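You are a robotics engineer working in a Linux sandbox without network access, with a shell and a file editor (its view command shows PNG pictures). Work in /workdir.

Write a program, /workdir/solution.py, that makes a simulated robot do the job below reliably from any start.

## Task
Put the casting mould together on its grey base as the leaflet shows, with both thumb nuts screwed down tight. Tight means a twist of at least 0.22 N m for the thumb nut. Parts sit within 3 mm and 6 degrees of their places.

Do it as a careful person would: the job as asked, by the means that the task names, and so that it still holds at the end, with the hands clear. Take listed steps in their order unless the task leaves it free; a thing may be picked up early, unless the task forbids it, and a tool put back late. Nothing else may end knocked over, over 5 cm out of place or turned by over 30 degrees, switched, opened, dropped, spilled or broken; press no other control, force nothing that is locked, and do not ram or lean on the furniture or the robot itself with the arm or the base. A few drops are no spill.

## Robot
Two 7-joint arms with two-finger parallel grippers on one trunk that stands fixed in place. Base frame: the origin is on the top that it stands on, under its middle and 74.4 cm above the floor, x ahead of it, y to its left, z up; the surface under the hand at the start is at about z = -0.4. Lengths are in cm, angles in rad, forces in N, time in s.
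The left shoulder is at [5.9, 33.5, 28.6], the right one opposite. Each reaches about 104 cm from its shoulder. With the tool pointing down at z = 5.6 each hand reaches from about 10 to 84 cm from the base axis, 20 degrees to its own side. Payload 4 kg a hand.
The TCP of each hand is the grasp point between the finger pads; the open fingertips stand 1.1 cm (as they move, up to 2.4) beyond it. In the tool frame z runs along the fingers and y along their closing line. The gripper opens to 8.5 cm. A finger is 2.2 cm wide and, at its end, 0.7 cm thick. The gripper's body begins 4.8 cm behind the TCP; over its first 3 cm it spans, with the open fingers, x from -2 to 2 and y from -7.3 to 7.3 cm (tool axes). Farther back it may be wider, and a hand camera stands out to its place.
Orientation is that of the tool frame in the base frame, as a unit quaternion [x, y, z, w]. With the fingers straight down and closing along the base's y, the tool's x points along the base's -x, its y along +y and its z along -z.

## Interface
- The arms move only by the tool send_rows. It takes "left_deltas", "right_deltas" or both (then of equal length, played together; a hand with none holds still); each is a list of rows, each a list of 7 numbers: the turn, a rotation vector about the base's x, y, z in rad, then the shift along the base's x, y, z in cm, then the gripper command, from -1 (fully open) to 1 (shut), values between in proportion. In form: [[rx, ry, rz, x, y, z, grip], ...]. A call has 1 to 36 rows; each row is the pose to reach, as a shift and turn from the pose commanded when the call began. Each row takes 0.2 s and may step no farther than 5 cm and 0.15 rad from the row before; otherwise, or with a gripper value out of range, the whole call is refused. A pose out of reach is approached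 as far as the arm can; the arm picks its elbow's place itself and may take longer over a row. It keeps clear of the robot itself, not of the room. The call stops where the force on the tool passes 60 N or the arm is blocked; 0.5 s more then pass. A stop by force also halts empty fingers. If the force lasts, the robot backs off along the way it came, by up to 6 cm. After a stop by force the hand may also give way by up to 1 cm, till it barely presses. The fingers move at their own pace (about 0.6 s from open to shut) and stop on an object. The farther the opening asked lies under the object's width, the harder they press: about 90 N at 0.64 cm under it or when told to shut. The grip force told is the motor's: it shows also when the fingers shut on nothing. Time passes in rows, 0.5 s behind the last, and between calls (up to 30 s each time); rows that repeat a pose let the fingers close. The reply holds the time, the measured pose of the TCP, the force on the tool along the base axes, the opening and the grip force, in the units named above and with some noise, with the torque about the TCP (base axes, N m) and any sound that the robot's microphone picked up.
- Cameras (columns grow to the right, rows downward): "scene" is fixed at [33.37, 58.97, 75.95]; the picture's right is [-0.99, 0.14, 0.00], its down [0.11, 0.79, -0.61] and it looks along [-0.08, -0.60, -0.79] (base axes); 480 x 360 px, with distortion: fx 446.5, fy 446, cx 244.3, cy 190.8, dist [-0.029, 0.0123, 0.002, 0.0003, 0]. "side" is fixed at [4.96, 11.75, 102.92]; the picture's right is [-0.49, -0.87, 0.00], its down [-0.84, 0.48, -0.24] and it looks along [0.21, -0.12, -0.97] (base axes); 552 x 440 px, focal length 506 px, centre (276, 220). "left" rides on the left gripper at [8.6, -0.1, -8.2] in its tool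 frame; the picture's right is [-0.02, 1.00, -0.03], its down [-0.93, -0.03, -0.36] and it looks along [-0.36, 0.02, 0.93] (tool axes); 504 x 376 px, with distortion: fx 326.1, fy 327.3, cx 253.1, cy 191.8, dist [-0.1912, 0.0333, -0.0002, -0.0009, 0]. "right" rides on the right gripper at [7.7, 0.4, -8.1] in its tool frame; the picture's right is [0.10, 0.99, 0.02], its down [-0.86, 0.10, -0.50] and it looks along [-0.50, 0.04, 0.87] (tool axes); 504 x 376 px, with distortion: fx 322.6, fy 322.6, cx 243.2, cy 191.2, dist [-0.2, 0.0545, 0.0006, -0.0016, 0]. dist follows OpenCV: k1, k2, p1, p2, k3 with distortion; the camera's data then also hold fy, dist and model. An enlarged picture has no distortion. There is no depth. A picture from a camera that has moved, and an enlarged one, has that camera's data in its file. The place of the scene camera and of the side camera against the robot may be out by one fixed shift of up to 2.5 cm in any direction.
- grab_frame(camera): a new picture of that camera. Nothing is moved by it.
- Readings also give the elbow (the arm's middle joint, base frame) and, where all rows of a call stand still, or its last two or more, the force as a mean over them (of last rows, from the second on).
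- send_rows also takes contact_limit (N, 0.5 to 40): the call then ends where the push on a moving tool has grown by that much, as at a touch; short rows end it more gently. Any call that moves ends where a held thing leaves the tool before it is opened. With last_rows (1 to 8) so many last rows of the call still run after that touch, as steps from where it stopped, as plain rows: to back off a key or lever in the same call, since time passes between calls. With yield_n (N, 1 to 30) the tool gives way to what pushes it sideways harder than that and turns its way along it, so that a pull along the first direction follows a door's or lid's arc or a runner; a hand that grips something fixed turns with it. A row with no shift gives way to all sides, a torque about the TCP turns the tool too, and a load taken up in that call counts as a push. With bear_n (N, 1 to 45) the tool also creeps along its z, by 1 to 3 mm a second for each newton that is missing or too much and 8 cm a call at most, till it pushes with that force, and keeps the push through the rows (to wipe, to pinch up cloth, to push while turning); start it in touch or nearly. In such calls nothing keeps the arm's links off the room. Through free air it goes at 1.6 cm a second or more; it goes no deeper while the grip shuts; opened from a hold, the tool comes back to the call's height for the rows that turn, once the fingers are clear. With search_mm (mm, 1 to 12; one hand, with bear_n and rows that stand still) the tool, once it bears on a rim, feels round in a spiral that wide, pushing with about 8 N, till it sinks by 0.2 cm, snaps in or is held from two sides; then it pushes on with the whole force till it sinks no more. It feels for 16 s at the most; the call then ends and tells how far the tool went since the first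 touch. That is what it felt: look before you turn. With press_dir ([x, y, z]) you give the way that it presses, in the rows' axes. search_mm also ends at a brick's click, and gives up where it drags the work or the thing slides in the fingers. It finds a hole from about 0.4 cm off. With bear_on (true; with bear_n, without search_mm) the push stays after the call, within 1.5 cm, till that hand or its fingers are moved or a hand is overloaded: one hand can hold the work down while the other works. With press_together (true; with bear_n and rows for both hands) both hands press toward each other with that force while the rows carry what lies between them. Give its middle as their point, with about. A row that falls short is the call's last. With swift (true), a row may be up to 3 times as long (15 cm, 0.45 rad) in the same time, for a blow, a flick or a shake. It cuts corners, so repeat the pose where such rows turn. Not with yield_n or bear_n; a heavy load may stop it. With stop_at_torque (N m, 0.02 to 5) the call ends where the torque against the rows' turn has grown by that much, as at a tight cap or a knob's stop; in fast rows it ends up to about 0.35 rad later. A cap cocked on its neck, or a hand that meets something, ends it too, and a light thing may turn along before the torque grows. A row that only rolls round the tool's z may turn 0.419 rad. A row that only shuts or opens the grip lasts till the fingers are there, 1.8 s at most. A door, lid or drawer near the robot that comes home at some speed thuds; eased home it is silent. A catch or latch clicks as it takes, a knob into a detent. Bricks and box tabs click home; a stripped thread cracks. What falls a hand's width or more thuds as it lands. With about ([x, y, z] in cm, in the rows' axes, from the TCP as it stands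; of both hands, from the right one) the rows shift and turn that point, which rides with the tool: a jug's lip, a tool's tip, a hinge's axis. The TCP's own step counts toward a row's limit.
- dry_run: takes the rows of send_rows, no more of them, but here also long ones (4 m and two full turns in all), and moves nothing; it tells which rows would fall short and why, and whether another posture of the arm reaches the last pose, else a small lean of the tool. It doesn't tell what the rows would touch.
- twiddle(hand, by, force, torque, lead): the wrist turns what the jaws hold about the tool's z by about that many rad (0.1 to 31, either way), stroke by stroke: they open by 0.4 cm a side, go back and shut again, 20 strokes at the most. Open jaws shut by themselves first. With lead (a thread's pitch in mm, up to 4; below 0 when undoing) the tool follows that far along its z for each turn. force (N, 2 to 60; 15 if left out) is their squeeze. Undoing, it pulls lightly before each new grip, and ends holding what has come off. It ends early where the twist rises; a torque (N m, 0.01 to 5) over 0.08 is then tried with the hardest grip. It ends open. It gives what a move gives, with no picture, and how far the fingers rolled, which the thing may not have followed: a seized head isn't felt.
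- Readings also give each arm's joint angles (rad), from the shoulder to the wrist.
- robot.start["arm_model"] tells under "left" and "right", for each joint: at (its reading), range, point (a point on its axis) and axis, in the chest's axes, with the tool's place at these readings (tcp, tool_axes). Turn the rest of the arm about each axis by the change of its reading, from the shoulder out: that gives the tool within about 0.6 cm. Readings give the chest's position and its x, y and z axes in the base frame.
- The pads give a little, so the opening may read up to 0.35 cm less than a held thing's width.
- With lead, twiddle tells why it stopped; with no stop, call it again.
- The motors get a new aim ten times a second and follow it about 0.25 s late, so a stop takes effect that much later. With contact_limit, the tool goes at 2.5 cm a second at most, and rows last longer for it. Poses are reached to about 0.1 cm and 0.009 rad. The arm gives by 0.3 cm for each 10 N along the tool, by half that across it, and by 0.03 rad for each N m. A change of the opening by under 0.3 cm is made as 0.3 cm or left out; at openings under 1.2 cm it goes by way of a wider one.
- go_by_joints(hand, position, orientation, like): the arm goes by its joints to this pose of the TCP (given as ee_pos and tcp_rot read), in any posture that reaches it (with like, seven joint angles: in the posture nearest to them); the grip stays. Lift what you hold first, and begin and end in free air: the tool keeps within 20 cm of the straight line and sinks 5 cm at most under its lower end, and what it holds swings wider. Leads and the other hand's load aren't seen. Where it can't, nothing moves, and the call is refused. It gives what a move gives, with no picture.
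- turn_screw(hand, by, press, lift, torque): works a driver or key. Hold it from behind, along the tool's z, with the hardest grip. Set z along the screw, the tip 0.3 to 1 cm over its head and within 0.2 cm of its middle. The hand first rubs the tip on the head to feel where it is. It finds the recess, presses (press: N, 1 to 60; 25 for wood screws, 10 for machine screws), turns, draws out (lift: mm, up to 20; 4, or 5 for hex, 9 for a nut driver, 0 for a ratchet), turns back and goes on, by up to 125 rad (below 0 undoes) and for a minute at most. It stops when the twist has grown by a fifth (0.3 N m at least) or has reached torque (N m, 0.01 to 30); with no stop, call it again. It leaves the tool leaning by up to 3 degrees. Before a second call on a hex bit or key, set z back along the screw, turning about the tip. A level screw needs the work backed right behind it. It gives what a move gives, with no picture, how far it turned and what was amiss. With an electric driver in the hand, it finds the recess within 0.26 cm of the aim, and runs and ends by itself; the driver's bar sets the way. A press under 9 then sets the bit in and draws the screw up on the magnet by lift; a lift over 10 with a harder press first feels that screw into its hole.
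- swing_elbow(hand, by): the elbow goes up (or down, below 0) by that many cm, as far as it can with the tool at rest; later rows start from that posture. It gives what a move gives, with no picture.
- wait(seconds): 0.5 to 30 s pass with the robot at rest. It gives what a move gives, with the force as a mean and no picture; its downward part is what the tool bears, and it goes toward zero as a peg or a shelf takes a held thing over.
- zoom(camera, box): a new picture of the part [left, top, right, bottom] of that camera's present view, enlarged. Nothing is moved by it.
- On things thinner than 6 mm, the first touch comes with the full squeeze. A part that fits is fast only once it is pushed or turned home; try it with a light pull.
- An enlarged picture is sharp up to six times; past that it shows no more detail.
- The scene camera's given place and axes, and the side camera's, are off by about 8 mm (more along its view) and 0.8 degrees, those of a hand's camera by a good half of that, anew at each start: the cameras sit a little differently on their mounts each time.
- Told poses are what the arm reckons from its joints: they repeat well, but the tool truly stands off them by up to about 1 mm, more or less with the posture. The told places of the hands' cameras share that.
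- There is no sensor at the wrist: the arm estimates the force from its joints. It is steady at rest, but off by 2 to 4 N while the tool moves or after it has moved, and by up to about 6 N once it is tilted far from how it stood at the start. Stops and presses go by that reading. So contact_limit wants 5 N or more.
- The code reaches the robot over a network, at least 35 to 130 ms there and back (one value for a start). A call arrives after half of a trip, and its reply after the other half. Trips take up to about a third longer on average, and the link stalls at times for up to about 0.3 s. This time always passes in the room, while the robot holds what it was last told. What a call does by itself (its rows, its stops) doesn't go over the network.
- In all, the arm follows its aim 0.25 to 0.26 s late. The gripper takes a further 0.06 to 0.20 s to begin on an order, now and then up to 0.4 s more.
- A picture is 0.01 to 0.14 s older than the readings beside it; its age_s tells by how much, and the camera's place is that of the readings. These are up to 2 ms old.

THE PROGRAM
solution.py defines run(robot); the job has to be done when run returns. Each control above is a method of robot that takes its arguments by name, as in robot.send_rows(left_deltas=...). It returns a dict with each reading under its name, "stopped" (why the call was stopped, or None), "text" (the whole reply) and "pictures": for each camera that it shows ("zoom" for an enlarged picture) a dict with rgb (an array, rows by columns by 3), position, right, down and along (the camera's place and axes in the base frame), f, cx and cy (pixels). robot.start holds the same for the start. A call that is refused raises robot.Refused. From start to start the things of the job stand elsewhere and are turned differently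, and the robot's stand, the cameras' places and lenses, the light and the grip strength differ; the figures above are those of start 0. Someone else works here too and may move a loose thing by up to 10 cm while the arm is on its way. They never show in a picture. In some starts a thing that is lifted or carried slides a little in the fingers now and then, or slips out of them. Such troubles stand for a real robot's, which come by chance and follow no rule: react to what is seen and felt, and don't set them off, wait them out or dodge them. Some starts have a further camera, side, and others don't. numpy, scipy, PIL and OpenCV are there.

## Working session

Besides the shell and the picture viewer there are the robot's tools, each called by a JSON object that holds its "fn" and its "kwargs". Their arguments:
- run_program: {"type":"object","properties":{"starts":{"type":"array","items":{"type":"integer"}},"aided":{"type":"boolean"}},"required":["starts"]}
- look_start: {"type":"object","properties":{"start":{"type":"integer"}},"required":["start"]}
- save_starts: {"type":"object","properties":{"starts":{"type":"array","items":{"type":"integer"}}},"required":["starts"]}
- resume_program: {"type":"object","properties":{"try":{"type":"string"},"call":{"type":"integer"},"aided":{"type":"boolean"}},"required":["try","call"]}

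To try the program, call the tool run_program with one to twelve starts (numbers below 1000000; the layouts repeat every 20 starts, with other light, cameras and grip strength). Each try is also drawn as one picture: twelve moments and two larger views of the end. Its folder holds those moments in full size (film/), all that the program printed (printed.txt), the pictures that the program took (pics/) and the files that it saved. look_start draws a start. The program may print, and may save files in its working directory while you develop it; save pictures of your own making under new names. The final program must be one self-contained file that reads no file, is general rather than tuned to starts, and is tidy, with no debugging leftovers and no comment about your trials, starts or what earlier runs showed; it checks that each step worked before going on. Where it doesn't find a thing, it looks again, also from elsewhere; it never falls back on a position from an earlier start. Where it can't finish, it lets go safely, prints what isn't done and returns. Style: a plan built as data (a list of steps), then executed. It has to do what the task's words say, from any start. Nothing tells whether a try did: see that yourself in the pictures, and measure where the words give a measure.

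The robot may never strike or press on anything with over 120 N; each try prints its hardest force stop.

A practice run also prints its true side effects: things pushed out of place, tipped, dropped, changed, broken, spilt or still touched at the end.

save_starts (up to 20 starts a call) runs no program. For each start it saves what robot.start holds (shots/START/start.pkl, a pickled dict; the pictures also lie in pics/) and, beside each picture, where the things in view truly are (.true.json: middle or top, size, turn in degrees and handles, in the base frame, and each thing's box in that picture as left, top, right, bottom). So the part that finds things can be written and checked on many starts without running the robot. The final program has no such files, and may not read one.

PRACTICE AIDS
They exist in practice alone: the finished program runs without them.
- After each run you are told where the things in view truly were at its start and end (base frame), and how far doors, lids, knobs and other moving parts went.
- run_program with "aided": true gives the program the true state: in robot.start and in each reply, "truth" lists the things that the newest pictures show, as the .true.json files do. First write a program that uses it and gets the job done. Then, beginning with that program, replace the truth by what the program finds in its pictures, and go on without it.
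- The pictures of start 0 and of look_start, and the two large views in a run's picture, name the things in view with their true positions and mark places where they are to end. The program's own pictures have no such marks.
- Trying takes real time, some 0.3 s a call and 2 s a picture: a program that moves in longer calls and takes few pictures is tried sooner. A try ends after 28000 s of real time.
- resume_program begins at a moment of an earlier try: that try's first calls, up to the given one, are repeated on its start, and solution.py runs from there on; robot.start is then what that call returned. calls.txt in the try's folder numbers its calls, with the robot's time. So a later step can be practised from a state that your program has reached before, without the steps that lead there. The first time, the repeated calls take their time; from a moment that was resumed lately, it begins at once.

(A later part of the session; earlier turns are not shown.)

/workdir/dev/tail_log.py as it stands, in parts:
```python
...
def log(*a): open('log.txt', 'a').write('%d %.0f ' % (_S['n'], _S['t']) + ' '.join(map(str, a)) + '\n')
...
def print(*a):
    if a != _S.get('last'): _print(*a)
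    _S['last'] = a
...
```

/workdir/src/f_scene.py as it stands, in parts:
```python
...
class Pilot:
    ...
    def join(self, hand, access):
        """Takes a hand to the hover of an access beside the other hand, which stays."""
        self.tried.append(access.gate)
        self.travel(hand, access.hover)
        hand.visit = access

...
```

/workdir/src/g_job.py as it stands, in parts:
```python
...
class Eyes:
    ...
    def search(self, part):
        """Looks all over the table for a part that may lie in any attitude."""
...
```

View /workdir/v/m.png

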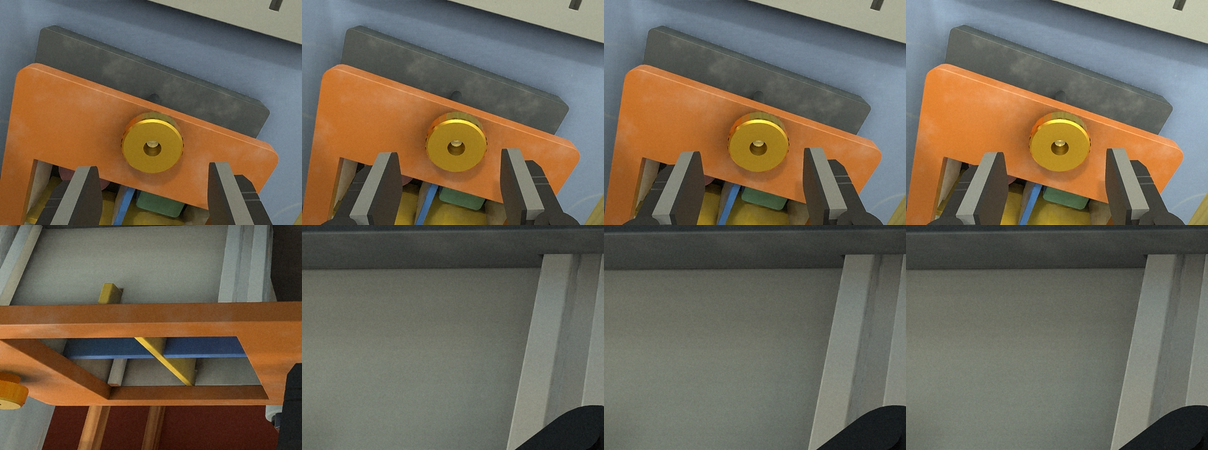

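```bash
cd /workdir && cat > dev/strokes.py <<'EOF'
import sys,re
for run in sys.argv[2:]:
    ws=[];n=0
    print(run)
    for l in open(f'runs/{run}/log.txt'):
        m=re.search(r'send_ 1x .* w ([\d.]+) g (\d+)',l)
        if m and int(m[2])>20 and float(m[1])>2: ws.append(m[1])
        if 'SINK' in l: ws=[]
        t=re.search(r' T ([-\d.]+),([-\d.]+),([-\d.]+)',l)
        if t: tz=t[3]
        if 'STROKE' in l:
            print('  w',' '.join(w.replace('.','')[-2:] for w in ws),'| T0',tz,'|',l.split('STROKE')[1].split('cpu')[0]); ws=[]; n+=1
            if n>=int(sys.argv[1]): break
EOF
python3 dev/strokes.py 14 032_start12 033_start17 034_start18; grep -c . runs/034_start18/calls.txt; grep "twidd" runs/024_start18/log.txt | cut -c1-260 | tail -12
```

```text
032_start12
  w 00 00 00 00 00 00 00 00 00 95 95 95 95 95 95 95 95 | T0 0.05 |  False n 16 mean 0.22: 1,1,0,1,-3,-1,4,4,3,1,-0,3,4,3,8,6 
  w 04 04 04 04 | T0 -0.01 |  True n 19 mean 0.34: 1,-3,-1,4,4,3,1,-0,3,4,3,8,6,6,9,8 
  w 00 00 00 00 95 95 95 95 95 95 95 95 95 95 | T0 0.00 |  True n 13 mean 0.40: 1,4,3,-1,-0,2,4,3,7,7,8,8,8 
  w 04 04 04 00 95 95 | T0 0.11 |  True n 5 mean 1.03: 9,11,11,10,11 
033_start17
  w 88 88 88 88 84 84 81 81 81 81 84 84 84 84 | T0 0.01 |  True n 13 mean 0.46: 0,2,4,4,4,4,6,5,6,5,6,7,7 
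  w 84 84 84 84 84 84 84 84 84 84 84 84 | T0 -0.01 |  True n 11 mean 0.53: 3,5,5,6,6,6,5,4,5,4,8 
  w 92 88 88 84 81 84 84 88 88 | T0 -0.02 |  True n 8 mean 0.56: 4,3,2,5,6,10,7,7 
034_start18
  w 01 01 01 01 01 01 04 04 07 07 04 04 01 01 94 01 01 | T0 -0.15 |  False n 16 mean 0.17: 4,2,4,1,4,3,3,3,1,1,-2,-1,-2,1,4,2 
  w 04 04 01 01 94 01 04 04 04 07 07 04 04 01 01 94 01 | T0 -0.18 |  False n 32 mean -0.01: -1,-1,-3,-0,2,2,2,1,0,-1,-2,-2,-3,-2,2,3 
  w 04 04 04 01 94 01 01 04 04 07 07 04 04 01 01 94 01 | T0 0.06 |  False n 48 mean 0.06: 1,1,-0,0,1,3,1,1,1,-0,-0,-0,-1,-2,1,3 
  w 07 04 04 01 94 94 01 04 04 04 07 04 04 04 01 94 94 | T0 -0.19 |  False n 64 mean -0.00: -0,-3,-3,-2,1,4,3,1,0,-1,-1,-1,-1,-1,1,3 
  w 07 04 04 01 01 94 01 04 04 04 07 04 04 04 01 94 94 | T0 -0.11 |  False n 80 mean 0.09: 1,1,-2,-0,1,1,3,3,2,2,1,2,-1,-1,0,0 
  w 07 04 04 04 01 94 01 01 04 04 07 07 04 04 01 01 94 | T0 0.00 |  False n 96 mean 0.05: 1,-1,-3,-1,2,4,4,2,1,1,0,0,0,-3,-1,1 
  w 07 07 04 04 01 94 94 01 04 04 07 07 04 04 01 01 94 | T0 0.00 |  False n 112 mean 0.03: 0,0,-3,-2,-1,2,3,4,2,-0,2,0,-1,-1,-2,1 
  w 07 07 04 04 01 94 94 01 04 04 07 07 04 04 04 01 94 | T0 -0.11 |  False n 128 mean 0.06: 0,1,1,-2,-1,1,3,3,3,0,0,-1,0,-0,-1,1 
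  w 07 07 04 04 01 01 94 01 04 04 04 07 04 04 04 01 94 | T0 -0.09 |  False n 144 mean -0.02: 0,-0,-1,-4,-2,-0,3,2,2,2,1,0,-0,-2,-3,0 
  w 07 07 04 04 01 01 94 01 01 04 04 07 07 04 04 01 94 | T0 -0.13 |  False n 160 mean 0.06: 3,1,2,0,-0,2,1,3,3,1,-0,-0,-0,-2,-2,0 
  w 01 04 04 07 07 04 04 01 01 94 01 04 04 04 07 07 04 | T0 -0.23 |  False n 16 mean 0.08: 2,2,2,1,-0,0,-2,-2,0,2,2,3,2,0,1,2 
  w 01 04 04 04 07 04 04 04 01 94 94 01 04 04 07 07 04 | T0 -0.17 |  False n 32 mean 0.18: 4,4,2,2,1,-0,0,-2,0,2,4,2,1,4,3,2 
  w 01 01 04 04 07 07 04 04 01 94 94 01 04 04 07 07 04 | T0 -0.07 |  False n 48 mean 0.22: 4,2,2,2,2,1,1,-1,-1,3,4,4,3,3,2,2 
  w 01 01 04 04 07 07 04 04 01 01 94 01 04 04 04 07 04 | T0 -0.09 |  False n 64 mean 0.17: 6,3,1,2,2,2,-1,-2,-0,1,4,3,2,2,0,1 
3682
635 1200   R twidd  {'by': 19.45856281430214, 'torque': 0.07, 'lead': 1.2735625480972907} -> 26.46,16.79,10.53 F 1,-2,0 w 4.50 g 0  T 0.04,0.14,-0.12 fingers rolled: 12.566 | strokes: 5
636 1244   R twidd  {'by': 6.89256281430214, 'torque': 0.07, 'lead': 1.2735625480972907} -> 26.48,16.78,10.38 F -0,1,-0 w 4.50 g 0  T -0.31,-0.04,-0.04 fingers rolled: 6.894 | strokes: 4
647 1321   R twidd  {'by': 30.0, 'torque': 0.07, 'lead': 1.2735625480972907} -> 26.20,-2.49,10.73 F -2,1,1 w 4.50 g 0  T -0.24,-0.18,-0.10 fingers rolled: 15.708 | strokes: 6
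648 1380   R twidd  {'by': 17.2830083340033, 'torque': 0.07, 'lead': 1.2735625480972907} -> 26.20,-2.49,10.45 F 0,1,-0 w 4.50 g 0  T -0.17,0.21,-0.11 fingers rolled: 12.566 | strokes: 5
649 1411   R twidd  {'by': 4.717008334003298, 'torque': 0.07, 'lead': 1.2735625480972907} -> 26.16,-2.40,10.32 F 0,-1,2 w 4.50 g 0  T -0.08,0.02,-0.17 fingers rolled: 4.712 | strokes: 3
660 1448   R twidd  {'by': 4.771342846793232, 'torque': 0.07, 'lead': 1.2735625480972907} -> 26.16,-2.50,10.36 F 1,1,0 w 4.56 g 0  T -0.22,0.14,-0.04 fingers rolled: 4.765 | strokes: 3
670 1490   R twidd  {'by': 8.0, 'torque': 0.13, 'lead': 1.2735625480972907} -> 26.17,-2.47,10.43 F 2,-0,-1 w 4.65 g 0  T -0.15,0.34,-0.08 fingers rolled: 2.967 | strokes: 4 | stopped: the twist at the wrist rose to the torque asked for
682 1536   R twidd  {'by': 8.0, 'torque': 0.13, 'lead': 1.2735625480972907} -> 26.50,16.82,10.49 F 0,0,-2 w 4.56 g 0  T -0.18,0.16,-0.10 fingers rolled: 2.601 | strokes: 4 | stopped: the twist at the wrist rose to the torque asked for
693 1564   R twidd  {'by': 8.0, 'torque': 0.45, 'lead': 1.2735625480972907} -> 26.21,-2.58,10.41 F 1,1,0 w 4.59 g 0  T -0.30,0.20,-0.10 fingers rolled: 0.297 | strokes: 2 | stopped: the twist at the wrist rose to the torque asked for
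705 1598   R twidd  {'by': 8.0, 'torque': 0.45, 'lead': 1.2735625480972907} -> 26.48,16.74,10.42 F 2,-0,0 w 4.53 g 0  T -0.19,0.30,-0.06 fingers rolled: 0.803 | strokes: 2 | stopped: the twist at the wrist rose to the torque asked for
715 1621   R twidd  {'by': 8.0, 'torque': 0.33, 'lead': 1.2735625480972907} -> 26.48,16.67,10.24 F 0,-1,2 w 4.59 g 0  T -0.04,-0.02,-0.18 fingers rolled: 0.035 | strokes: 2 | stopped: the twist at the wrist rose to the torque asked for
726 1646   R twidd  {'by': 8.0, 'torque': 0.33, 'lead': 1.2735625480972907} -> 26.15,-2.53,10.24 F 1,2,-0 w 4.59 g 0  T -0.59,0.06,-0.11 fingers rolled: 0.035 | strokes: 2 | stopped: the twist at the wrist rose to the torque asked for
```

```bash
cd /workdir && ls runs | sed -n '/^02[5-9]\|^03[01]/p' | tr '\n' ' '; for r in 027 029 030 031; do echo == $r; wc -l runs/${r}_*/log.txt | head -1; grep -v "fit \|go_by\|SINK\|FURN" runs/${r}_*/log.txt | tail -12 | cut -c1-260; done
```

```text
025_start12 026_start12 027_start12 028_start12 029_start12 030_start12 031_start12 == 027
375 runs/027_start12/log.txt
954 1882   R wait  {'seconds': 0.5} -> 42.50,12.82,10.16 F 0,-2,16 w 4.24 g 3  T 0.06,0.07,-0.12 
955 1883   R wait  {'seconds': 0.5} -> 42.50,12.82,10.16 F 0,-2,16 w 4.24 g 2  T 0.05,0.08,-0.13 
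956 1884   R wait  {'seconds': 0.5} -> 42.50,12.82,10.16 F 0,-2,16 w 4.24 g 3  T 0.06,0.07,-0.13 
957 1885   R wait  {'seconds': 0.5} -> 42.50,12.82,10.16 F 0,-2,16 w 4.24 g 2  T 0.05,0.08,-0.13 
958 1885 X 0 open d 0.270,0.120,-0.610,-2.161 F 0.1,-1.9,16.1 Tz -0.13 sd 0.01,0.01,0.00 w 4.24 [('base', 142.0)] 
959 1886   R send_ 5x 0.01,-0.01,3.76  -> 42.29,12.66,11.19 F 0,-1,1 w 4.15 g 0   right joints allow a turn about the tool's z of: [1.396, -5.76] | stopped in row 3 (right hand): the held thing left the tool; the commanded pose is now the measured one
960 1891   R send_ 22x 0.02,0.01,3.73  -> 42.38,12.66,14.99 F 0,-1,1 w 4.15 g 0   right joints allow a turn about the tool's z of: [3.665, -3.491]
962 1891 SETBACK the mould is not where it was
963 1894   R send_ 1x 0.00,0.00,0.00  -> 42.35,12.66,14.94 F -0,-1,1 w 8.47 g 0   right joints allow a turn about the tool's z of: [3.665, -3.491]
965 1896 MOULD True 34.84,18.79 yaw -0.67 cpu 11.5
965 1896 X mould moved 0.764,11.153,-0.000,-0.002,0.004,-1.220
965 1896 END cpu 30
== 029
215 runs/029_start12/log.txt
770 2034   R twidd  {'by': 0.2, 'torque': 0.6, 'lead': 1.27} -> 16.07,-0.01,11.01 F 0,-1,-1 w 4.51 g 0  T 0.14,-0.11,-0.07 fingers rolled: 0.209 | strokes: 1
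771 2034 X 1 0.6 rolled 0.209 1 dt 5 q7 -1.10>-1.27 z 11.01 [-112.0] 
772 2047   R twidd  {'by': 0.2, 'torque': 0.6, 'lead': 1.27} -> 15.97,-0.07,11.04 F 2,-0,-1 w 4.51 g 0  T 0.15,0.07,0.00 fingers rolled: 0.209 | strokes: 2
773 2047 X 1 0.6 rolled 0.209 2 dt 13 q7 -1.27>-1.43 z 11.04 [-122.0] 
774 2048   R send_ 1x 0.00,0.00,0.00  -> 16.03,-0.02,11.05 F 1,-1,-1 w 4.20 g 0   right joints allow a turn about the tool's z of: [2.443, -5.76]
775 2050   R send_ 4x 0.03,0.03,2.73  -> 16.02,-0.05,13.79 F 1,-0,1 w 4.20 g 0   right joints allow a turn about the tool's z of: [2.443, -5.934]
776 2052   R send_ 6x 0.14,-0.01,0.99  -> 16.16,0.02,14.74 F 2,-0,-0 w 4.20 g 0   right joints allow a turn about the tool's z of: [2.967, -5.411]
778 2052 SETBACK the mould is not where it was
779 2054   R send_ 1x 0.00,0.00,0.00  -> 16.16,0.01,14.71 F 1,-1,-0 w 8.52 g 0   right joints allow a turn about the tool's z of: [2.967, -5.411]
781 2056 MOULD True 21.07,8.05 yaw 1.01 cpu 13.0
781 2056 X mould moved 4.55,-1.49,-0.51
781 2056 END cpu 96
== 030
29 runs/030_start12/log.txt
613 1494   R grab_  {'camera': 'scene'} -> 25.91,2.10,14.95 F 1,-1,-0 w 4.15 g 0  T 0.19,0.33,-0.11 taken
613 1494 X grab scene 16 base core post core post core post core post wall wall wall wall ider ider llar
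614 1494   R grab_  {'camera': 'side'} -> 25.91,2.10,14.95 F 1,-1,-0 w 4.15 g 0  T 0.19,0.33,-0.11 taken
614 1494 X grab side 16 base core post core post core post core post wall wall wall wall ider ider llar
614 1494 X ['stopped', 'text', 'taken', 'truth', 'pictures']
616 1498   R grab_  {'camera': 'left'} -> 25.91,2.11,14.95 F 1,-1,-0 w 4.15 g 0  T 0.20,0.33,-0.11 taken
616 1498 X aside 12 16 base core post core post core post core post wall wall wall wall ider ider llar
618 1500   R grab_  {'camera': 'left'} -> 25.91,2.11,14.95 F 1,-1,-0 w 4.15 g 0  T 0.20,0.31,-0.11 taken
618 1500 X aside 22 16 base core post core post core post core post wall wall wall wall ider ider llar
620 1501   R grab_  {'camera': 'left'} -> 25.92,2.11,14.95 F 1,-1,-0 w 4.15 g 0  T 0.18,0.33,-0.11 taken
620 1501 X aside 32 16 base core post core post core post core post wall wall wall wall ider ider llar
620 1501 END cpu 2
== 031
172 runs/031_start12/log.txt
745 1678   R send_ 2x 0.00,0.00,0.00  -> 24.82,22.73,10.83 F 0,-4,1 w 2.95 g 61   right joints allow a turn about the tool's z of: [1.047, -6.109]
746 1680   R send_ 2x 0.00,0.00,0.00  -> 24.73,22.65,10.82 F -2,-7,3 w 3.00 g 60   right joints allow a turn about the tool's z of: [1.047, -6.283]
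747 1680 X 0 w 2,2,1,0,1,2,2,2,0,1,2,2,2,1,0,1 T 13,12,10,13,19,16,15,12,10,17,15,14,11,9,12,18 Fo 0,0,0,0,0,0,0,0,0,0,0,0,0,0,0,0 dz -0.05 [-171.0]
748 1681   R send_ 1x 0.00,0.00,0.00  -> 25.10,22.90,10.90 F -1,-1,1 w 4.28 g 0   right joints allow a turn about the tool's z of: [1.047, -6.283]
749 1684   R send_ 16x 0.01,-0.02,0.01  -> 25.09,22.87,10.91 F 1,-1,0 w 4.28 g 0   right joints allow a turn about the tool's z of: [2.618, -4.712]
750 1686   R send_ 4x 0.08,0.05,3.03  -> 25.20,22.89,13.99 F 0,-1,-0 w 4.28 g 0   right joints allow a turn about the tool's z of: [2.443, -4.712]
751 1687   R send_ 1x -0.28,-0.17,0.97  -> 24.83,22.68,14.89 F 1,0,-1 w 4.28 g 0   right joints allow a turn about the tool's z of: [2.618, -4.538]
753 1687 SETBACK the mould is not where it was
754 1689   R send_ 1x 0.00,0.00,0.00  -> 24.85,22.69,14.91 F 1,0,-1 w 8.52 g 0   right joints allow a turn about the tool's z of: [2.618, -4.538]
756 1691 MOULD True 15.32,21.01 yaw 0.15 cpu 11.6
756 1691 X mould moved -8.45,7.82,-1.29
756 1691 END cpu 31
```

```bash
cd /workdir && grep " X " runs/031_start12/log.txt | cut -c1-130; grep " X " runs/028_start12/log.txt | cut -c1-150 | head -40
```

```text
613 1509 X brace True -2,4,20
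632 1531 X 1 w 2,2,2,2,2,2,2,2,2,2,2,2,2,2,2,2 T -2,-1,0,-1,-2,2,-1,0,1,1,4,2,3,3,2,5 Fo -1,-2,-1,-1,-1,-0,-1,-0,-1,0,0,1,1,1,1,1 
652 1555 X 1 w 2,2,2,2,2,0,0,0,0,0,2,2,2,0,0,-2 T 6,8,5,4,8,5,10,11,11,15,16,14,8,9,12,7 Fo 1,2,2,1,1,2,2,2,2,3,4,4,4,4,5,4 dz 0.0
672 1578 X 1 w -2,-3,-3,-9,-10,-66,-66,-66,-66,-66,-66,-66,-66,-66,-66,-66 T 5,8,8,3,4,-1,-0,-0,-1,0,-1,-0,-0,-1,-0,-0 Fo 2,2,2,2,
683 1593 X mould moved -1.91,1.48,-0.15
688 1613 X brace False 0,1,-2
707 1634 X 0 w 0,0,0,1,1,1,1,1,1,1,1,1,1,1,1,1 T 4,0,3,3,2,4,2,0,0,0,-0,6,-2,11,7,10 Fo 0,0,0,0,0,0,1,1,0,0,1,0,1,0,1,0 dz -0.16 [
727 1657 X 0 w 2,2,2,2,1,0,0,1,1,2,2,2,1,0,1,2 T 13,12,13,13,12,11,15,14,15,15,12,10,8,14,17,15 Fo 0,0,0,1,0,0,0,1,0,0,0,0,0,0,0,0
747 1680 X 0 w 2,2,1,0,1,2,2,2,0,1,2,2,2,1,0,1 T 13,12,10,13,19,16,15,12,10,17,15,14,11,9,12,18 Fo 0,0,0,0,0,0,0,0,0,0,0,0,0,0,0,0
756 1691 X mould moved -8.45,7.82,-1.29
614 1503 X 1 open d 0.01,0.02,0.04,0.00 F 0,-1,1 Tz -0.01 sd 0.01,0.00,0.00 w 4.15 g 0 [('base', -88.0)] 
621 1509 X 1 under 0.20 (2.87) d 0.02,-0.02,0.05,0.00 F 1,-1,1 Tz 0.00 sd 0.03,0.00,0.01 w 3.04 g 17 [('base', -88.0)] 
627 1515 X 1 roll d 0.02,-0.02,0.04,-0.09 F 0,-1,1 Tz 0.12 sd 0.12,0.02,0.02 w 3.04 g 17 [('base', -88.0)] 
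633 1522 X 1 roll d 0.02,-0.02,0.04,-0.19 F -0,-2,1 Tz -0.11 sd 0.05,0.06,0.03 w 3.04 g 17 [('base', -88.0)] 
639 1528 X 1 roll d 0.01,-0.04,0.06,-0.29 F 1,-0,-0 Tz 0.07 sd 0.20,0.04,0.04 w 3.04 g 18 [('base', -88.0)] 
645 1534 X 1 roll d 0.01,-0.05,0.06,-0.39 F 1,-1,1 Tz 0.01 sd 0.09,0.03,0.03 w 3.04 g 18 [('base', -88.0)] 
651 1540 X 1 roll d 0.01,-0.05,0.05,-0.49 F 2,-1,1 Tz -0.04 sd 0.14,0.05,0.09 w 3.04 g 17 [('base', -88.0)] 
657 1547 X 1 roll d 0.01,-0.06,0.05,-0.59 F -0,-1,2 Tz 0.14 sd 0.26,0.07,0.08 w 3.04 g 17 [('base', -88.0)] 
663 1553 X 1 roll d 0.02,-0.06,0.04,-0.69 F 1,-1,2 Tz 0.07 sd 0.18,0.04,0.06 w 3.04 g 17 [('base', -88.0)] 
669 1559 X 1 roll d 0.01,-0.06,0.03,-0.79 F 0,-1,3 Tz 0.10 sd 0.21,0.06,0.06 w 3.04 g 17 [('base', -88.0)] 
675 1565 X 1 roll d 0.00,-0.07,0.03,-0.89 F 1,-0,2 Tz 0.10 sd 0.13,0.08,0.02 w 3.04 g 17 [('base', -88.0)] 
681 1572 X 1 roll d -0.02,-0.06,0.02,-0.99 F 2,-5,2 Tz 0.15 sd 0.20,0.09,0.04 w 3.04 g 18 [('base', -89.0)] 
687 1578 X 1 roll d -0.08,-0.01,0.00,-1.09 F 1,-0,1 Tz 0.05 sd 0.22,0.12,0.03 w 3.04 g 16 [('base', -89.0)] 
693 1584 X 1 roll d -0.08,-0.01,0.00,-1.20 F 1,-1,1 Tz 0.16 sd 0.20,0.10,0.04 w 3.00 g 16 [('base', -89.0)] 
699 1590 X 1 open d -0.08,-0.01,0.00,-1.20 F 0,-1,1 Tz 0.02 sd 0.01,0.01,0.00 w 4.24 g 0 [('base', -89.0)] 
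703 1595 X mould moved -0.019,0.039,-0.023,-0.000,-0.000,-0.004
714 1612 X 0 open d -0.03,0.04,0.05,0.00 F 0,-1,1 Tz -0.03 sd 0.01,0.00,0.00 w 4.24 g 0 [('base', -89.0)] 
721 1619 X 0 under 0.15 (2.92) d -0.03,0.03,0.05,0.00 F 0,-1,1 Tz -0.05 sd 0.05,0.01,0.01 w 3.00 g 3 [('base', -89.0)] 
728 1626 X 0 under 0.30 (2.77) d -0.03,0.03,0.05,-0.00 F 0,-0,1 Tz -0.12 sd 0.28,0.07,0.07 w 3.00 g 18 [('base', -89.0)] 
735 1632 X 0 under 0.45 (2.62) d -0.03,0.03,0.03,-0.00 F 0,-1,1 Tz -0.11 sd 0.41,0.06,0.12 w 3.00 g 23 [('base', -89.0)] 
742 1638 X 0 under 0.22 (2.85) d -0.03,0.03,0.03,-0.01 F 0,-1,1 Tz -0.06 sd 0.33,0.09,0.07 w 3.00 g 17 [('base', -89.0)] 
748 1645 X 0 roll d 0.00,-0.01,0.03,-0.10 F 1,-2,1 Tz 0.19 sd 0.46,0.14,0.06 w 2.95 g 18 [('base', -89.0)] 
754 1651 X 0 roll d 0.01,0.03,0.01,-0.19 F -1,-2,-0 Tz 0.14 sd 0.27,0.13,0.04 w 3.00 g 20 [('base', -89.0)] 
760 1658 X 0 roll d 0.01,0.04,-0.02,-0.30 F 0,-1,1 Tz 0.19 sd 0.33,0.13,0.08 w 3.04 g 21 [('base', -90.0)] 
766 1664 X 0 roll d 0.01,-0.01,0.00,-0.40 F 0,-2,1 Tz 0.00 sd 0.33,0.13,0.07 w 3.04 g 22 [('base', -91.0)] 
772 1670 X 0 roll d 0.01,0.00,-0.02,-0.50 F 1,-1,1 Tz 0.03 sd 0.24,0.11,0.07 w 3.04 g 22 [('base', -91.0)] 
778 1677 X 0 roll d -0.04,0.05,-0.03,-0.60 F 1,2,1 Tz -0.10 sd 0.32,0.10,0.06 w 3.00 g 20 [('base', -91.0)] 
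784 1682 X 0 open d -0.01,0.04,0.02,-0.60 F 1,-1,1 Tz -0.04 sd 0.00,0.01,0.01 w 4.24 g 0 [('base', -91.0)] 
788 1686 X mould moved -0.164,-0.101,0.035,-0.001,0.001,-0.040
```

```bash
cd /workdir && cat src/f_scene.py | sed -n 1,290p
```

```text
# ---------------------------------------------------------------- the scene

@dataclass(eq=False)
class Part:
    """A thing on the table. Once it is fitted, `seat` is its pose in the base's frame."""
    kind: Kind
    shape: Shape
    pose: np.ndarray
    seat: np.ndarray = None
    astray: bool = False  # it has to be looked for, beginning at its pose
    missed: int = 0       # how many searches for it were in vain

    def solids(self):
        return self.shape.solids(self.pose)

    def points(self):
        return apply(self.pose, self.shape.points)


class Scene:
    """What is known of the robot's surroundings."""

    def __init__(self, hands):
        self.stand = [column(0, 0, 5.5, (-2, 5.5)), column(0, 0, 4.3, (5, 10)),
                      box((-10, 6.5), (-3.3, 3.3), (8.5, 12.5)),
                      column(0, 0, 2.3, (0, 100)).at(shift(-1, 0, 11) @ turn(-0.3 * Y))]
        for x, y, _ in (hand.chain.points[0] for hand in hands):
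            self.stand += [column(x, y, 4.8, (-2, 20)), column(x, y, 6.3, (20, 33.5)),
                           box((x - 5.4, x + 5.4), (y - 5.4, y + 5.4), (-2, 0.5)),
                           box((x - 7, x), (y - 2.8, y + 2.8), (-2, 11))]
        self.table, self.scale, self.base, self.rack = 0.0, 1.25, None, None
        self.shapes, self.parts = {}, []
        self.furnish(turn(0.2 * Z) @ shift(46, 0, 0), (-36, 45), (3, 15))

    def furnish(self, mat, edges, leaflet, neighbour=NEIGHBOUR):
        """Places the walls, the leaflet and the neighbour's things, which all go by the mat."""
        (right, left), (foot, middle), (far, near) = edges, leaflet, neighbour
        self.mat, self.edges, self.leaflet = mat, edges, leaflet
        sheet = box((0, 14), (-LEAFLET / 2 - 2, LEAFLET / 2 + 2), (0, 31))
        walls = [box((-120, 60), (right - 40, right - 3.2), (-80, 150)), box((23, 60), (-90, 120), (-80, 150))]
        things = [box(xs, (left + y, left + 60), (0, height)) for xs, y, height in (
            ((-16, far), near + 1, 11.5), ((-16, far), near, 2.5), ((-22, -15), NEIGHBOUR[1], 2.5),
            ((-42, -22), NEIGHBOUR[1], 6), ((0, 23), 13, 31))]
        self.room = [b.at(mat) for b in (*walls, *things, sheet.at(shift(foot - 0.5, middle, 0) @ turn(0.42 * Y)))]

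    def floor(self, height=0.0):
        return box((-60, 120), (-120, 120), (self.table - 30, self.table + height))

    def known(self, without=()):
        return [part for part in (self.base, self.rack, *self.parts)
                if part and part not in without and (part is self.base or not part.astray)]

    def things(self, without=()):
        return [solid for part in self.known(without) for solid in part.solids()]

    def solids(self, without=()):
        return self.stand + self.room + self.things(without)

    def all_of(self, kind):
        return [part for part in self.parts if part.kind is kind]

    def loose(self, kind):
        return [part for part in self.all_of(kind) if part.seat is None and not part.astray]

    def strays(self, kind):
        return [part for part in self.all_of(kind) if part.astray]

    def open_seats(self, kind):
        seats = [shift(np.multiply(seat[:3], self.scale)) @ turn(seat[3] * Z) for seat in seats_of(kind)]
        taken = [part.seat for part in self.all_of(kind) if part.seat is not None]
        return [seat for seat in seats if all(distance(seat, other) > 1 for other in taken)]

    def note(self, part, pose):
        """Notes where a part was seen, and whether that is in one of its seats."""
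        part.pose, part.astray = pose, False
        for seat, twin in itertools.product(self.open_seats(part.kind), twins(part.kind)):
            place = self.base.pose @ seat @ twin
            play = difference(place, pose)
            screwed = min(play[2], 0) * (part.kind is NUT)
            if abs(play[5]) < 0.2 and alike(part.kind, raised(place, screwed), pose, 0.25, 0.09):
                part.pose, part.seat = moved(raised(place, screwed), play * (1, 1, 0, 0, 0, 1)), seat
                return

    def built(self):
        return [self.base] + [part for part in self.parts if part.seat is not None]

    def mould(self):
        """The base and all that is fitted to it, as one shape."""
        placed = [(part.shape, inverse(self.base.pose) @ part.pose) for part in self.built()]
        return Shape(np.vstack([shape.edges(pose) for shape, pose in placed]),
                     [solid for shape, pose in placed for solid in shape.solids(pose)])

    def move_mould(self, pose):
        motion = pose @ inverse(self.base.pose)
        for part in self.built():
            part.pose = motion @ part.pose

    def spots(self, part, attitude=np.eye(4)):
        """Free places where a part can be put down in that attitude, the handiest first."""
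        half = np.abs(attitude[:3, :3]) @ part.shape.half
        if part.kind.plate and half[1] < 1:
            slots = [self.rack.pose @ shift(0, y, RACK_FLOOR * self.scale + half[2]) @ attitude
                     for y in RACK_SLOTS * self.scale]
            free = [slot for slot in slots if clearance(np.array([[*slot[:3, 3], 1]]), self.things()) > 0]
            return sorted(free, key=lambda slot: -slot[0, 3])[:3]
        solids, radius = self.solids(), np.linalg.norm(half[:2])
        places = [np.array([x, y, self.table + half[2]]) for x in range(12, 42, 3) for y in range(-30, 30, 3)]
        room = [(clearance(np.array([[*place, radius]]), solids, 6.0), place) for place in places]
        room.sort(key=lambda pair: 0.15 * np.linalg.norm(pair[1][:2] - (30, -4)) - pair[0])
        return [shift(place) @ turn(yaw * Z) @ attitude
                for gap, place in room[:3] if gap > 0.5 for yaw in (0, 3 * PI / 4)]

    def gap_under(self, nut):
        return (inverse(self.base.pose) @ nut.pose)[2, 3] - (COLLAR_TOP + NUT_HALF) * self.scale

    def guides(self, shape, seat):
        """The fitted parts whose grooves or notches a plate runs in."""
        balls = skin(shape.solids(seat), 0.5)
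        return [part for part in self.built()[1:] if clearance(balls, part.shape.solids(part.seat)) < 0.15]


# ---------------------------------------------------------------- planning moves

CARRY_HEIGHT = 11.5
WRIST = 30.0  # how far the wrist is behind the TCP
LEVERS = np.array([3, 3, 3, 3, 2, 2, 1])  # how much each joint moves the tool
TILTS = np.radians([0, 15, -15, 30, -30, 45, -45, 58, -58])
Stance = namedtuple("Stance", "cost pose joints")
# The hand gets at a part's place from a hover, by way of a gate, and from there against `way`.
Access = namedtuple("Access", "cost hover gate way place")
Grasp = namedtuple("Grasp", "cost hand part grip width access")
Meeting = namedtuple("Meeting", "cost give take")
Shove = namedtuple("Shove", "cost hand way access")
Team = namedtuple("Team", "cost grasp brace")
SHOVE_LENGTH = 5.2
STROKE = 0.8  # how far a hand rolls with one grip on a nut that it tightens
NO_STANCE = Stance(np.inf, None, None)


def cheapest(options, default=None):
    return min((option for option in options if option and option.cost < np.inf),
               key=lambda option: option.cost, default=default)


def nearest(accesses, joints):
    """The best of the accesses for an arm that comes from these joint angles."""
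    return cheapest(a._replace(cost=a.cost + 0.2 * np.abs(a.hover.joints - joints).max()) for a in accesses)


def crowding(gap, least, ample):
    """The cost of passing things at this gap."""
    return np.inf if gap < least else 2 * max(ample - gap, 0) / (ample - least)


def at_ease(tool):
    """Whether the tool points no higher than level, with the wrist away from the trunk."""
    x, y, _ = apply(tool, -WRIST * Z)
    return tool[2, 2] < 0.05 and (x > 10 or x > -5 and abs(y) > 25)


def along_pads(tool, direction):
    return unit(direction - (direction @ tool[:3, 1]) * tool[:3, 1])


def grip_for(pinch, tilt, shape, scale, ups):
    """The tool's pose in the part's frame for a pinch, leant about the closing line; None if it can't hold.

    The fingertips keep off the surface on which the part rests with one of `ups` pointing up.
    """
    width = pinch.width * scale
    tip = scaled(pinch.pose, scale) @ turn(tilt * Y) @ shift((0.85 - 0.6 * abs(np.sin(tilt))) * Z)
    for up in ups:
        heights, way = shape.points @ up, along_pads(tip, up)
        corners = apply(tip, np.c_[rectangle(1.1, width / 2 + 0.7), np.zeros(4)])
        lack = heights.min() + min(0.2, np.ptp(heights) / 4) - (corners @ up).min()
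        tip = shift(max(lack, 0) * way / max(way @ up, 0.3)) @ tip
    pad = [(x, width / 2 - 0.02, -z) for x in np.linspace(-0.8, 0.8, 5) for z in np.linspace(0.2, 1.8, 5)]
    if min(b.gap(apply(tip, np.array(pad))).min() for b in shape.boxes) > 0:
        return None
    return tip @ shift(-fingertip(width) * Z)


class Pilot:
    """Finds ways for the arms that keep clear of things, and moves them there."""

    def __init__(self, hands, scene):
        self.hands, self.scene = hands, scene
        self.random = np.random.default_rng(0)
        self.tried = []    # gates that were used; a further attempt prefers others
        self.refused = []  # postures that the robot would not go to

    def other(self, hand):
        return self.hands[hand is self.hands[0]]

    def rest(self, hand):
        """The joint angles in which an arm is out of the other one's way."""
        heading = 1.0 if hand.name == "left" else yaw_of(self.scene.mat) + 0.2
        return np.array([hand.chain.axes[0, 2] * heading, -0.1, 0, 1.6, 0, 1.55, np.clip(hand.joints[6], -2.8, 2.8)])

    def arm(self, hand, joints):
        """Solids round an arm, with a margin."""
        joints = np.atleast_2d(joints)
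        tool = np.array([(0, 0, -1, 4), (0, 4, -6, 3.5), (0, -4, -6, 3.5), (*hand.mount[:3, 3], 3.5)])
        balls = np.vstack([hand.chain.balls(joints), carried(hand.chain.tools(joints), tool)])
        return [column(x, y, r + 1.5, (z - r - 1, z + r + 1)) for x, y, z, r in balls]

    def obstacles(self, hand, without=()):
        """What a hand has to keep clear of while the other arm is at rest."""
        return self.scene.solids(without) + self.arm(self.other(hand), self.rest(self.other(hand)))

    def stance(self, hand, start, end, solids):
        """The best posture at `start` from which the tool can go straight to `end`."""
        (first, cost), (last, more) = hand.chain.postures(start), hand.chain.postures(end)
        costs = np.maximum(cost, more) + np.where(np.abs(first - last).max(1) < 1.0, 0, np.inf)
        best = NO_STANCE
        for i in np.argsort(costs):
            if costs[i] < best.cost and all(np.abs(first[i] - joints).max() > 0.25 for joints in self.refused):
                gap = clearance(hand.chain.balls(np.array([first[i], last[i]])), solids)
                best = cheapest([best, Stance(costs[i] + crowding(gap, 0.5, 3), start, first[i])], NO_STANCE)
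        return best

    def viewpoint(self, hand, poses, solids=None):
        """The stance, among tool poses, that is safe and soonest reached."""
        solids = (solids or self.obstacles(hand)) + [self.scene.floor(8)]
        balls = hand.balls(WIDEST, 2.0)
        stances = [self.stance(hand, pose, pose, solids) for pose in poses
                   if clearance(carried([pose], balls), solids) > 2]
        return cheapest(s._replace(cost=s.cost + 0.5 * np.abs(s.joints - hand.joints).max())
                        for s in stances if s.cost < np.inf)

    def vantage(self, hand, target, flaw, arm):
        """The best stance from which a camera sees the target past the other arm.

        flaw() gives the cost of the direction from the target to the camera.
        """
        def cost_of(eye):
            ray = unit(eye - target)
            line = np.c_[np.linspace(target + 4 * ray, eye, 14), np.zeros(14)]
            gap = min(clearance(line[4:], arm), clearance(line, self.scene.stand + self.scene.room) + 1)
            return 2 * crowding(gap, -1, 3) + flaw(ray)

        camera = hand.pose @ hand.mount
        if unit(apply(inverse(camera), target))[2] > 0.95 and cost_of(camera[:3, 3]) < 1:
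            if 26 < np.linalg.norm(camera[:3, 3] - target) < 50:
                return Stance(0, hand.pose, hand.joints)
        eyes = [target + reach * apply(turn(heading * Z) @ turn(-slope * Y), X)
                for reach, slope, count in ((34, 0.6, 16), (42, 0.8, 16), (36, 1.1, 10), (36, 1.4, 4))
                for heading in np.arange(count) * 2 * PI / count]
        best = NO_STANCE
        for cost, eye in sorted(((cost_of(eye), eye) for eye in eyes), key=lambda pair: pair[0]):
            if cost + 0.6 < best.cost:
                stance = self.viewpoint(hand, hand.facing(eye, target), self.scene.solids() + arm)
                if stance and clearance(self.sweep(hand, stance.joints, stance.joints), arm) > 2:
                    blocked = clearance(self.sweep(hand, hand.joints, stance.joints), arm) < 1
                    cost += stance.cost + 0.5 * abs(stance.joints[0] - self.rest(hand)[0]) + 3 * blocked
                    best = cheapest([best, stance._replace(cost=cost)])
        return best

    def look(self, target, flaw):
        """Points the camera of an empty hand at a target; gives that hand, or None."""
        stances = {hand: self.vantage(hand, target, flaw, self.arm(self.other(hand), self.rest(self.other(hand))))
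                   for hand in self.hands if not hand.load}
        hand = min(stances, key=lambda hand: stances[hand].cost)
        if stances[hand].cost == np.inf:
            return None
        hand.grip(WIDEST)
        self.go(hand, stances[hand])
        return hand

    def watch(self, hand, part, grip):
        """Brings the other hand's camera to where it sees, from the side, the place that this hand visits."""
        watcher, place = self.other(hand), hand.visit.place
        target = place[:3, 3] + 2 * Z
        down = self.stance(hand, place @ grip, hand.pose, [])
        arm = self.arm(hand, [hand.joints] + [down.joints] * (down.joints is not None))
        own = unit((place @ grip @ hand.mount)[:3, 3] - target)

        def flaw(ray):
            edge_on = part.kind.plate * max(0.5 - abs(ray @ place[:3, 1]), 0)
            return 12 * (max(ray @ own - 0.6, 0) + edge_on) + 3 * max(ray[2] - 0.65, 0)

        stance = self.vantage(watcher, target, flaw, arm)
        if stance.cost < np.inf:
            watcher.grip(WIDEST)
            self.travel(watcher, stance)

    def access(self, hand, shape, place, grip, fingers, rise, solids):
        """How the hand gets at a part in a place, with the gate so far (a vector) from it; or None."""
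```

```bash
cd /workdir && sed -n 291,570p src/f_scene.py
```

```text
        tool = place @ grip
        if tool[2, 2] > -0.45 or clearance(carried([tool], fingers), [self.scene.floor()]) < 0.1:
            return None
        hover = self.stance(hand, self.hover_over(shape, place, tool, rise), tool, solids)
        if hover.cost == np.inf:
            return None
        path = [shift(rise * t) @ tool for t in (0, 0.5, 1)]
        path += [moved(path[2], difference(path[2], hover.pose) * t) for t in (0.3, 0.65, 1)]
        cost = (hover.cost + 1.5 * np.arccos(min(-tool[2, 2], 1))
                + 2 * sum(distance(gate, path[2]) < 1.5 and angle(gate, path[2]) < 0.3 for gate in self.tried)
                + crowding(clearance(carried(path, fingers), solids, 1.0), 0.15, 1.0)
                + crowding(clearance(carried(path[3:], skin(shape.solids(inverse(grip)), 1.0)), solids, 0.6), 0, 0.6))
        return Access(cost, hover, path[2], unit(rise), place) if cost < np.inf else None

    def hover_over(self, shape, place, tool, rise):
        out = Z - tool[:3, 2]
        climb = self.scene.table + CARRY_HEIGHT - apply(place, shape.points)[:, 2].min() - rise[2]
        return shift(rise + out / out[2] * max(climb, 1)) @ tool

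    def picks(self, hand, part, pinch, tilt, ups=()):
        """The grasps by which a hand can take a part where it lies."""
        width = pinch.width * self.scene.scale
        solids, fingers = self.obstacles(hand, [part]), hand.balls(width + GAPE, 0.7)
        for place in (part.pose @ twin for twin in twins(part.kind)):
            grip = grip_for(pinch, tilt, part.shape, self.scene.scale, [place[2, :3], *ups])
            if grip is not None:
                access = self.access(hand, part.shape, place, grip, fingers, 3 * along_pads(place @ grip, Z), solids)
                if access:
                    cost = access.cost + 0.1 * np.abs(access.hover.joints - hand.joints).max()
                    yield Grasp(cost, hand, part, grip, width, access)

    def puts(self, hand, part, grip, width, places, rise):
        """The accesses by which a hand can bring a part, so gripped, to one of the places."""
        solids, fingers = self.obstacles(hand, [part]), hand.balls(width + GAPE, 0.7)
        return [access for place, twin in itertools.product(places, twins(part.kind))
                if (access := self.access(hand, part.shape, place @ twin, grip, fingers, rise * Z, solids))]

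    def put(self, hand, places, rise):
        """The best access for the part in a hand, or None."""
        return nearest(self.puts(hand, hand.load, hand.hold, hand.width, places, rise), hand.joints)

    def grasp(self, parts, places, rise, tilts=TILTS):
        """The best grasp that takes one of the parts to one of the places, or None."""
        best = None
        for tilt, hand, pinch, part in itertools.product(tilts, self.hands, parts[0].kind.pinches, parts):
            if best and best.cost < 3 * abs(tilt) + 0.6:
                continue
            puts = {}
            for grasp in self.picks(hand, part, pinch, tilt, [Z]):
                if not best or grasp.cost < best.cost:
                    key = tuple(grasp.grip[:3, 3].round(1))
                    if key not in puts:
                        puts[key] = self.puts(hand, part, grasp.grip, grasp.width, places, rise)
                    if put := nearest(puts[key], grasp.access.hover.joints):
                        best = cheapest([best, grasp._replace(cost=grasp.cost + put.cost)])
        return best

    def salvage(self, parts):
        """The best grasp on fallen parts, if possible one from which the other hand can take over; or None."""
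        kind = parts[0].kind
        choices = itertools.product(self.hands, parts, kind.pinches + kind.spares,
                                    np.radians(np.arange(-60, 61, 15) if kind.plate else np.arange(-180, 180, 15)))
        grasps = sorted((grasp for choice in choices for grasp in self.picks(*choice)), key=lambda g: g.cost)
        return next((g for g in grasps if any(self.takeovers(g.hand, g.part, g.grip, g.width))), cheapest(grasps))

    def poke(self, hand, tip, rise, solids):
        """How a hand gets the tip of its shut fingers to a pose, or just over it; or None."""
        tip = raised(tip, np.abs(tip[2, :2]) @ SHUT_TIPS.half[:2])
        return self.access(hand, SHUT_TIPS, tip, shift(-fingertip(0) * Z), hand.balls(0, 0.7), rise, solids)

    def braces(self, hand, nut):
        """The accesses by which a hand can press on the base's rim, each with balls that cover the arm."""
        scene, solids = self.scene, self.scene.solids()
        for x, y, heading, tilt, roll in itertools.product((-8.3, 0, 8.3), (-6.1, 6.1), (-0.8, 0, 0.8),
                                                           (0.6, 0.9), np.arange(4) * PI / 2):
            outward = turn((np.arctan2(np.sign(y), np.sign(x)) + heading) * Z) @ turn(tilt * Y)
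            tip = scene.base.pose @ shift(x * scene.scale, y * scene.scale, 0.4) @ outward @ turn(roll * Z) @ DOWN
            if (access := self.poke(hand, tip, -5 * tip[:3, 2], solids)) and at_ease(access.hover.pose):
                joints = access.hover.joints
                gripper = carried([access.hover.pose, access.gate, tip @ shift(-fingertip(0) * Z)], hand.balls(0, 2))
                cost = access.cost + 30 / distance(tip, nut.pose) + abs(joints[0] - self.rest(hand)[0])
                yield access._replace(cost=cost), np.vstack([hand.chain.balls(joints), gripper])

    def strokes(self, hand, nut):
        """The grasps from which a hand can give a nut a stroke, each with solids round the arm."""
        solids = self.obstacles(hand, [nut])
        for tilt in TILTS[:3]:
            for grasp in self.picks(hand, nut, NUT.pinches[0], tilt):
                hover = grasp.access.hover
                ends = [grasp.access.place @ turn(-roll * Z) @ grasp.grip for roll in (0, STROKE)]
                stances = [hover] + [self.stance(hand, end, hover.pose, solids) for end in ends]
                cost = (grasp.cost + 4 * abs(tilt) + max(stance.cost for stance in stances)
                        + crowding(clearance(carried(ends, hand.body()), solids), 0.5, 3))
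                if cost < np.inf and all(np.abs(stance.joints - hover.joints).max() < 1 for stance in stances):
                    yield grasp._replace(cost=cost), self.arm(hand, [stance.joints for stance in stances])

    def team(self, nut):
        """The best grasp for strokes at a nut, if possible with the other hand steadying the base; or None."""
        best = None
        for hand in self.hands:
            braces = sorted(self.braces(self.other(hand), nut), key=lambda pair: pair[0].cost)
            for grasp, arm in self.strokes(hand, nut):
                best = cheapest([best, Team(grasp.cost + 50, grasp, None)])
                for brace, balls in braces:
                    if grasp.cost + brace.cost < best.cost:
                        cost = grasp.cost + brace.cost + 2 * crowding(clearance(balls, arm, 8), 1, 8)
                        best = cheapest([best, Team(cost, grasp, brace)])
        return best

    def shove(self, part):
        """The best push with shut fingers that takes a part to where it has more room; or None."""
        balls, floor, options = skin(part.solids(), 0.6), self.scene.table + 0.15, []
        solids = [solid for solid in self.scene.solids([part]) if clearance(balls, [solid], 9) < 9]
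        points, tips = balls[:, :3], skin([b.at(shift(-fingertip(0) * Z)) for b in finger_boxes(0)[:4]], 0.8)
        axis = part.pose[:3, np.argmax(part.shape.half - 20 * np.abs(part.pose[2, :3]))]

        def gaps(offset):
            return np.min([np.full(len(points), 3)] + [solid.gap(points + offset) for solid in solids], 0)

        for heading in spun(turn(np.arctan2(axis[1], axis[0]) * Z), 1, PI / 8):
            way = heading[:3, 0]
            steps = np.outer(np.linspace(0, SHOVE_LENGTH, 13), way)
            before, *passing, after = map(gaps, steps)
            if np.mean((before > 0.4) & (np.min(passing, 0) < 0)) > 0.03:
                continue
            for point, spin in itertools.product(self.random.permutation(points)[:150], spun(heading, 2, PI / 2)):
                tip = shift(*(point - 1.8 * way)[:2], max(point[2] - 0.6, floor)) @ spin @ DOWN
                if tip[2, 3] < point[2] - 0.25 and clearance(carried([tip], tips), part.solids()) > 0.3:
                    gap = clearance(carried([shift(step) @ tip for step in steps], tips), solids)
                    lever = abs(np.cross(way, point - part.pose[:3, 3])[2])
                    options.append((crowding(gap, 0.1, 0.6) + 0.5 * lever - 5 * np.mean(after - before), tip, way))
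        shoves = []
        for cost, tip, way in sorted(options, key=lambda option: option[0])[:60]:
            for hand, spin, tilt in itertools.product(self.hands, (0, PI), (0, 0.5, -0.5)):
                start, obstacles = tip @ turn(spin * Z) @ turn(tilt * Y), self.obstacles(hand, [part])
                access = cost < np.inf and self.poke(hand, start, 3 * Z, obstacles + part.solids())
                if access and self.poke(hand, shift(SHOVE_LENGTH * way) @ start, 3 * Z, obstacles):
                    shoves.append(Shove(cost + access.cost, hand, way, access))
        return cheapest(shoves)

    def takeovers(self, giver, part, hold, held_width):
        """The grasps by which the other hand can take, upright, a part that is held so."""
        taker = self.other(giver)
        gripper = finger_boxes(held_width) + finger_boxes(held_width + GAPE)
        gripper += [column(x, y, r, (z - r, z + r)) for x, y, z, r in giver.body()]
        solids = [solid.at(hold @ shift(-back * Z)) for solid in gripper for back in (0, 3, 7)]
        for pinch, tilt in itertools.product(part.kind.pinches, TILTS):
            upright, width = grip_for(pinch, tilt, part.shape, self.scene.scale, [Z]), pinch.width * self.scene.scale
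            if upright is not None:
                balls = carried([upright @ shift(-back * Z) for back in (0, 3, 7)], taker.balls(width + GAPE, 0.9))
                grasp = cheapest(Grasp(crowding(clearance(carried([twin], balls), solids, 1.5), 0.25, 1.5),
                                       taker, part, twin @ upright, width, None) for twin in twins(part.kind))
                if grasp:
                    yield grasp

    def meeting(self, giver, places, rise):
        """The giver's access and the taker's grasp for passing a part from hand to hand; or None."""
        taker, part, solids = self.other(giver), giver.load, self.scene.solids([giver.load])
        solids.append(self.scene.floor(8))

        def worth(grasp):
            puts = self.puts(taker, part, grasp.grip, grasp.width, places, rise)
            return grasp.cost + min([put.cost for put in puts] + [10 + grasp.grip[2, 2]])

        def straight(hand, place, grip):
            tool = place @ grip
            back, outward = tool @ shift(-11 * Z), tool[1, 2] * BOTH[HANDS.index(hand.name)]
            if not at_ease(back) or outward > 0.3 or clearance(carried([tool], hand.balls(WIDEST, 2.0)), solids) < 2:
                return None
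            hover = self.stance(hand, back, tool, solids)
            return cheapest([Access(hover.cost, hover, tool @ shift(-4 * Z), -tool[:3, 2], place)])

        for grasp in sorted(self.takeovers(giver, part, giver.hold, giver.width), key=worth)[:4]:
            meetings = []
            attitudes = Rotation.random(8000, self.random)
            lowered = np.maximum(*(attitudes.apply(grip[:3, 2])[:, 2] for grip in (giver.hold, grasp.grip))) < 0.05
            for attitude in attitudes[lowered].as_rotvec()[:700]:
                place = shift(self.random.uniform((22, -15, 14), (42, 20, 42))) @ turn(attitude)
                if (give := straight(giver, place, giver.hold)) and (take := straight(taker, place, grasp.grip)):
                    gap = clearance(taker.chain.balls(take.hover.joints), self.arm(giver, give.hover.joints), 8)
                    cost = give.cost + take.cost + crowding(gap, 2, 8) + 0.08 * place[2, 3]
                    meetings.append(Meeting(cost, give, grasp._replace(access=take)))
            if meeting := cheapest(meetings):
                return meeting
        return None

    def enter(self, hand, access):
        """Takes a hand to the hover of an access."""
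        self.tried.append(access.gate)
        self.go(hand, access.hover)
        hand.visit = access

    def join(self, hand, access):
        """Takes a hand to the hover of an access beside the other hand, which stays."""
        self.tried.append(access.gate)
        self.travel(hand, access.hover)
        hand.visit = access

    def go(self, hand, stance):
        """Takes an arm to a stance; the other one first makes room, if it has to."""
        other = self.other(hand)
        lower = [shift(0, 0, -6), shift(0, 0, -12)]
        balls = np.vstack([self.sweep(hand, hand.joints, stance.joints),
                           carried(lower, self.sweep(hand, stance.joints, stance.joints))])
        if clearance(balls, self.arm(other, other.joints)) < 2.5:
            self.park(other)
        self.travel(hand, stance)

    def park(self, hand):
        """Takes an arm to its rest; the other one goes first if it bars the way."""
        try:
            self.retire(hand)
        except Refusal:
            self.retire(self.other(hand))
            self.retire(hand)

    def retire(self, hand):
        joints = self.rest(hand)
        pose = hand.chain.tools(joints[None])[0]
        if distance(pose, hand.pose) > 3:
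            self.travel(hand, Stance(0, pose, joints))

    def sweep(self, hand, start, end):
        """Balls that cover an arm and its load on the way from one posture to another."""
        joints = np.linspace(start, end, int(np.ceil(np.abs((end - start) * LEVERS).max() / 0.2)) + 1)
        balls = hand.balls(hand.opening, 2.0)
        if hand.load:
            balls = np.vstack([balls, skin(hand.load.shape.solids(inverse(hand.hold)), 1.5)])
        return np.vstack([hand.chain.balls(joints), carried(hand.chain.tools(joints), balls)])

    def route(self, hand, end, direct):
        """The postures by way of which an arm gets to another; free ways are grown from both ends."""
        other, start = self.other(hand), hand.joints
        solids = self.scene.solids([hand.load]) + self.arm(other, other.joints) + [self.scene.floor(7)]
        margin = min(clearance(self.sweep(hand, joints, joints), solids, 2.4) for joints in (start, end)) - 0.4

        def free(one, two):
            return clearance(self.sweep(hand, one, two), solids, margin) >= margin

        if direct and free(start, end):
            return []
        sides = [[start]], [[end]]
        for attempt in range(1200):
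            margin = min(margin, 2.4 - attempt / 600)
            one, two = (side[self.random.integers(len(side))][-1] for side in sides)
            swerve = self.random.normal(0, 1, 7) * self.random.uniform(0.05, 0.3 + attempt / 2000)
            via = np.clip(one + self.random.uniform() * (two - one) + swerve, *(hand.chain.limits * 0.95).T)
            if via[3] < 0.4 or not at_ease(hand.chain.tools(via[None])[0]) or not free(via, via):
                continue
            links = []
            for side in sides:
                others = sorted(side[1:], key=lambda way: np.linalg.norm((way[-1] - via) * LEVERS))
                way = next((way for way in side[:1] + others[:2] if free(way[-1], via)), None)
                if way:
                    side.append(way + [via])
                    links.append(way[1:])
            if len(links) == 2:
                return links[0] + [via] + links[1][::-1]
        raise Refusal(f"the {hand.name} arm found no free way")

    def travel(self, hand, stance):
        """Takes an arm to a stance, by another way where the robot refuses one."""
        if np.abs(stance.joints - hand.joints).max() < 0.002:
            return
        for direct in (True, False, False, False):
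            vias = self.route(hand, stance.joints, direct)
            with suppress(Refusal):
                for joints in vias:
                    hand.swing(hand.chain.tools(joints[None])[0], joints)
                hand.swing(stance.pose, stance.joints)
                return
        self.refused.append(stance.joints)
        raise Refusal(f"the robot found no way for the {hand.name} arm")
```

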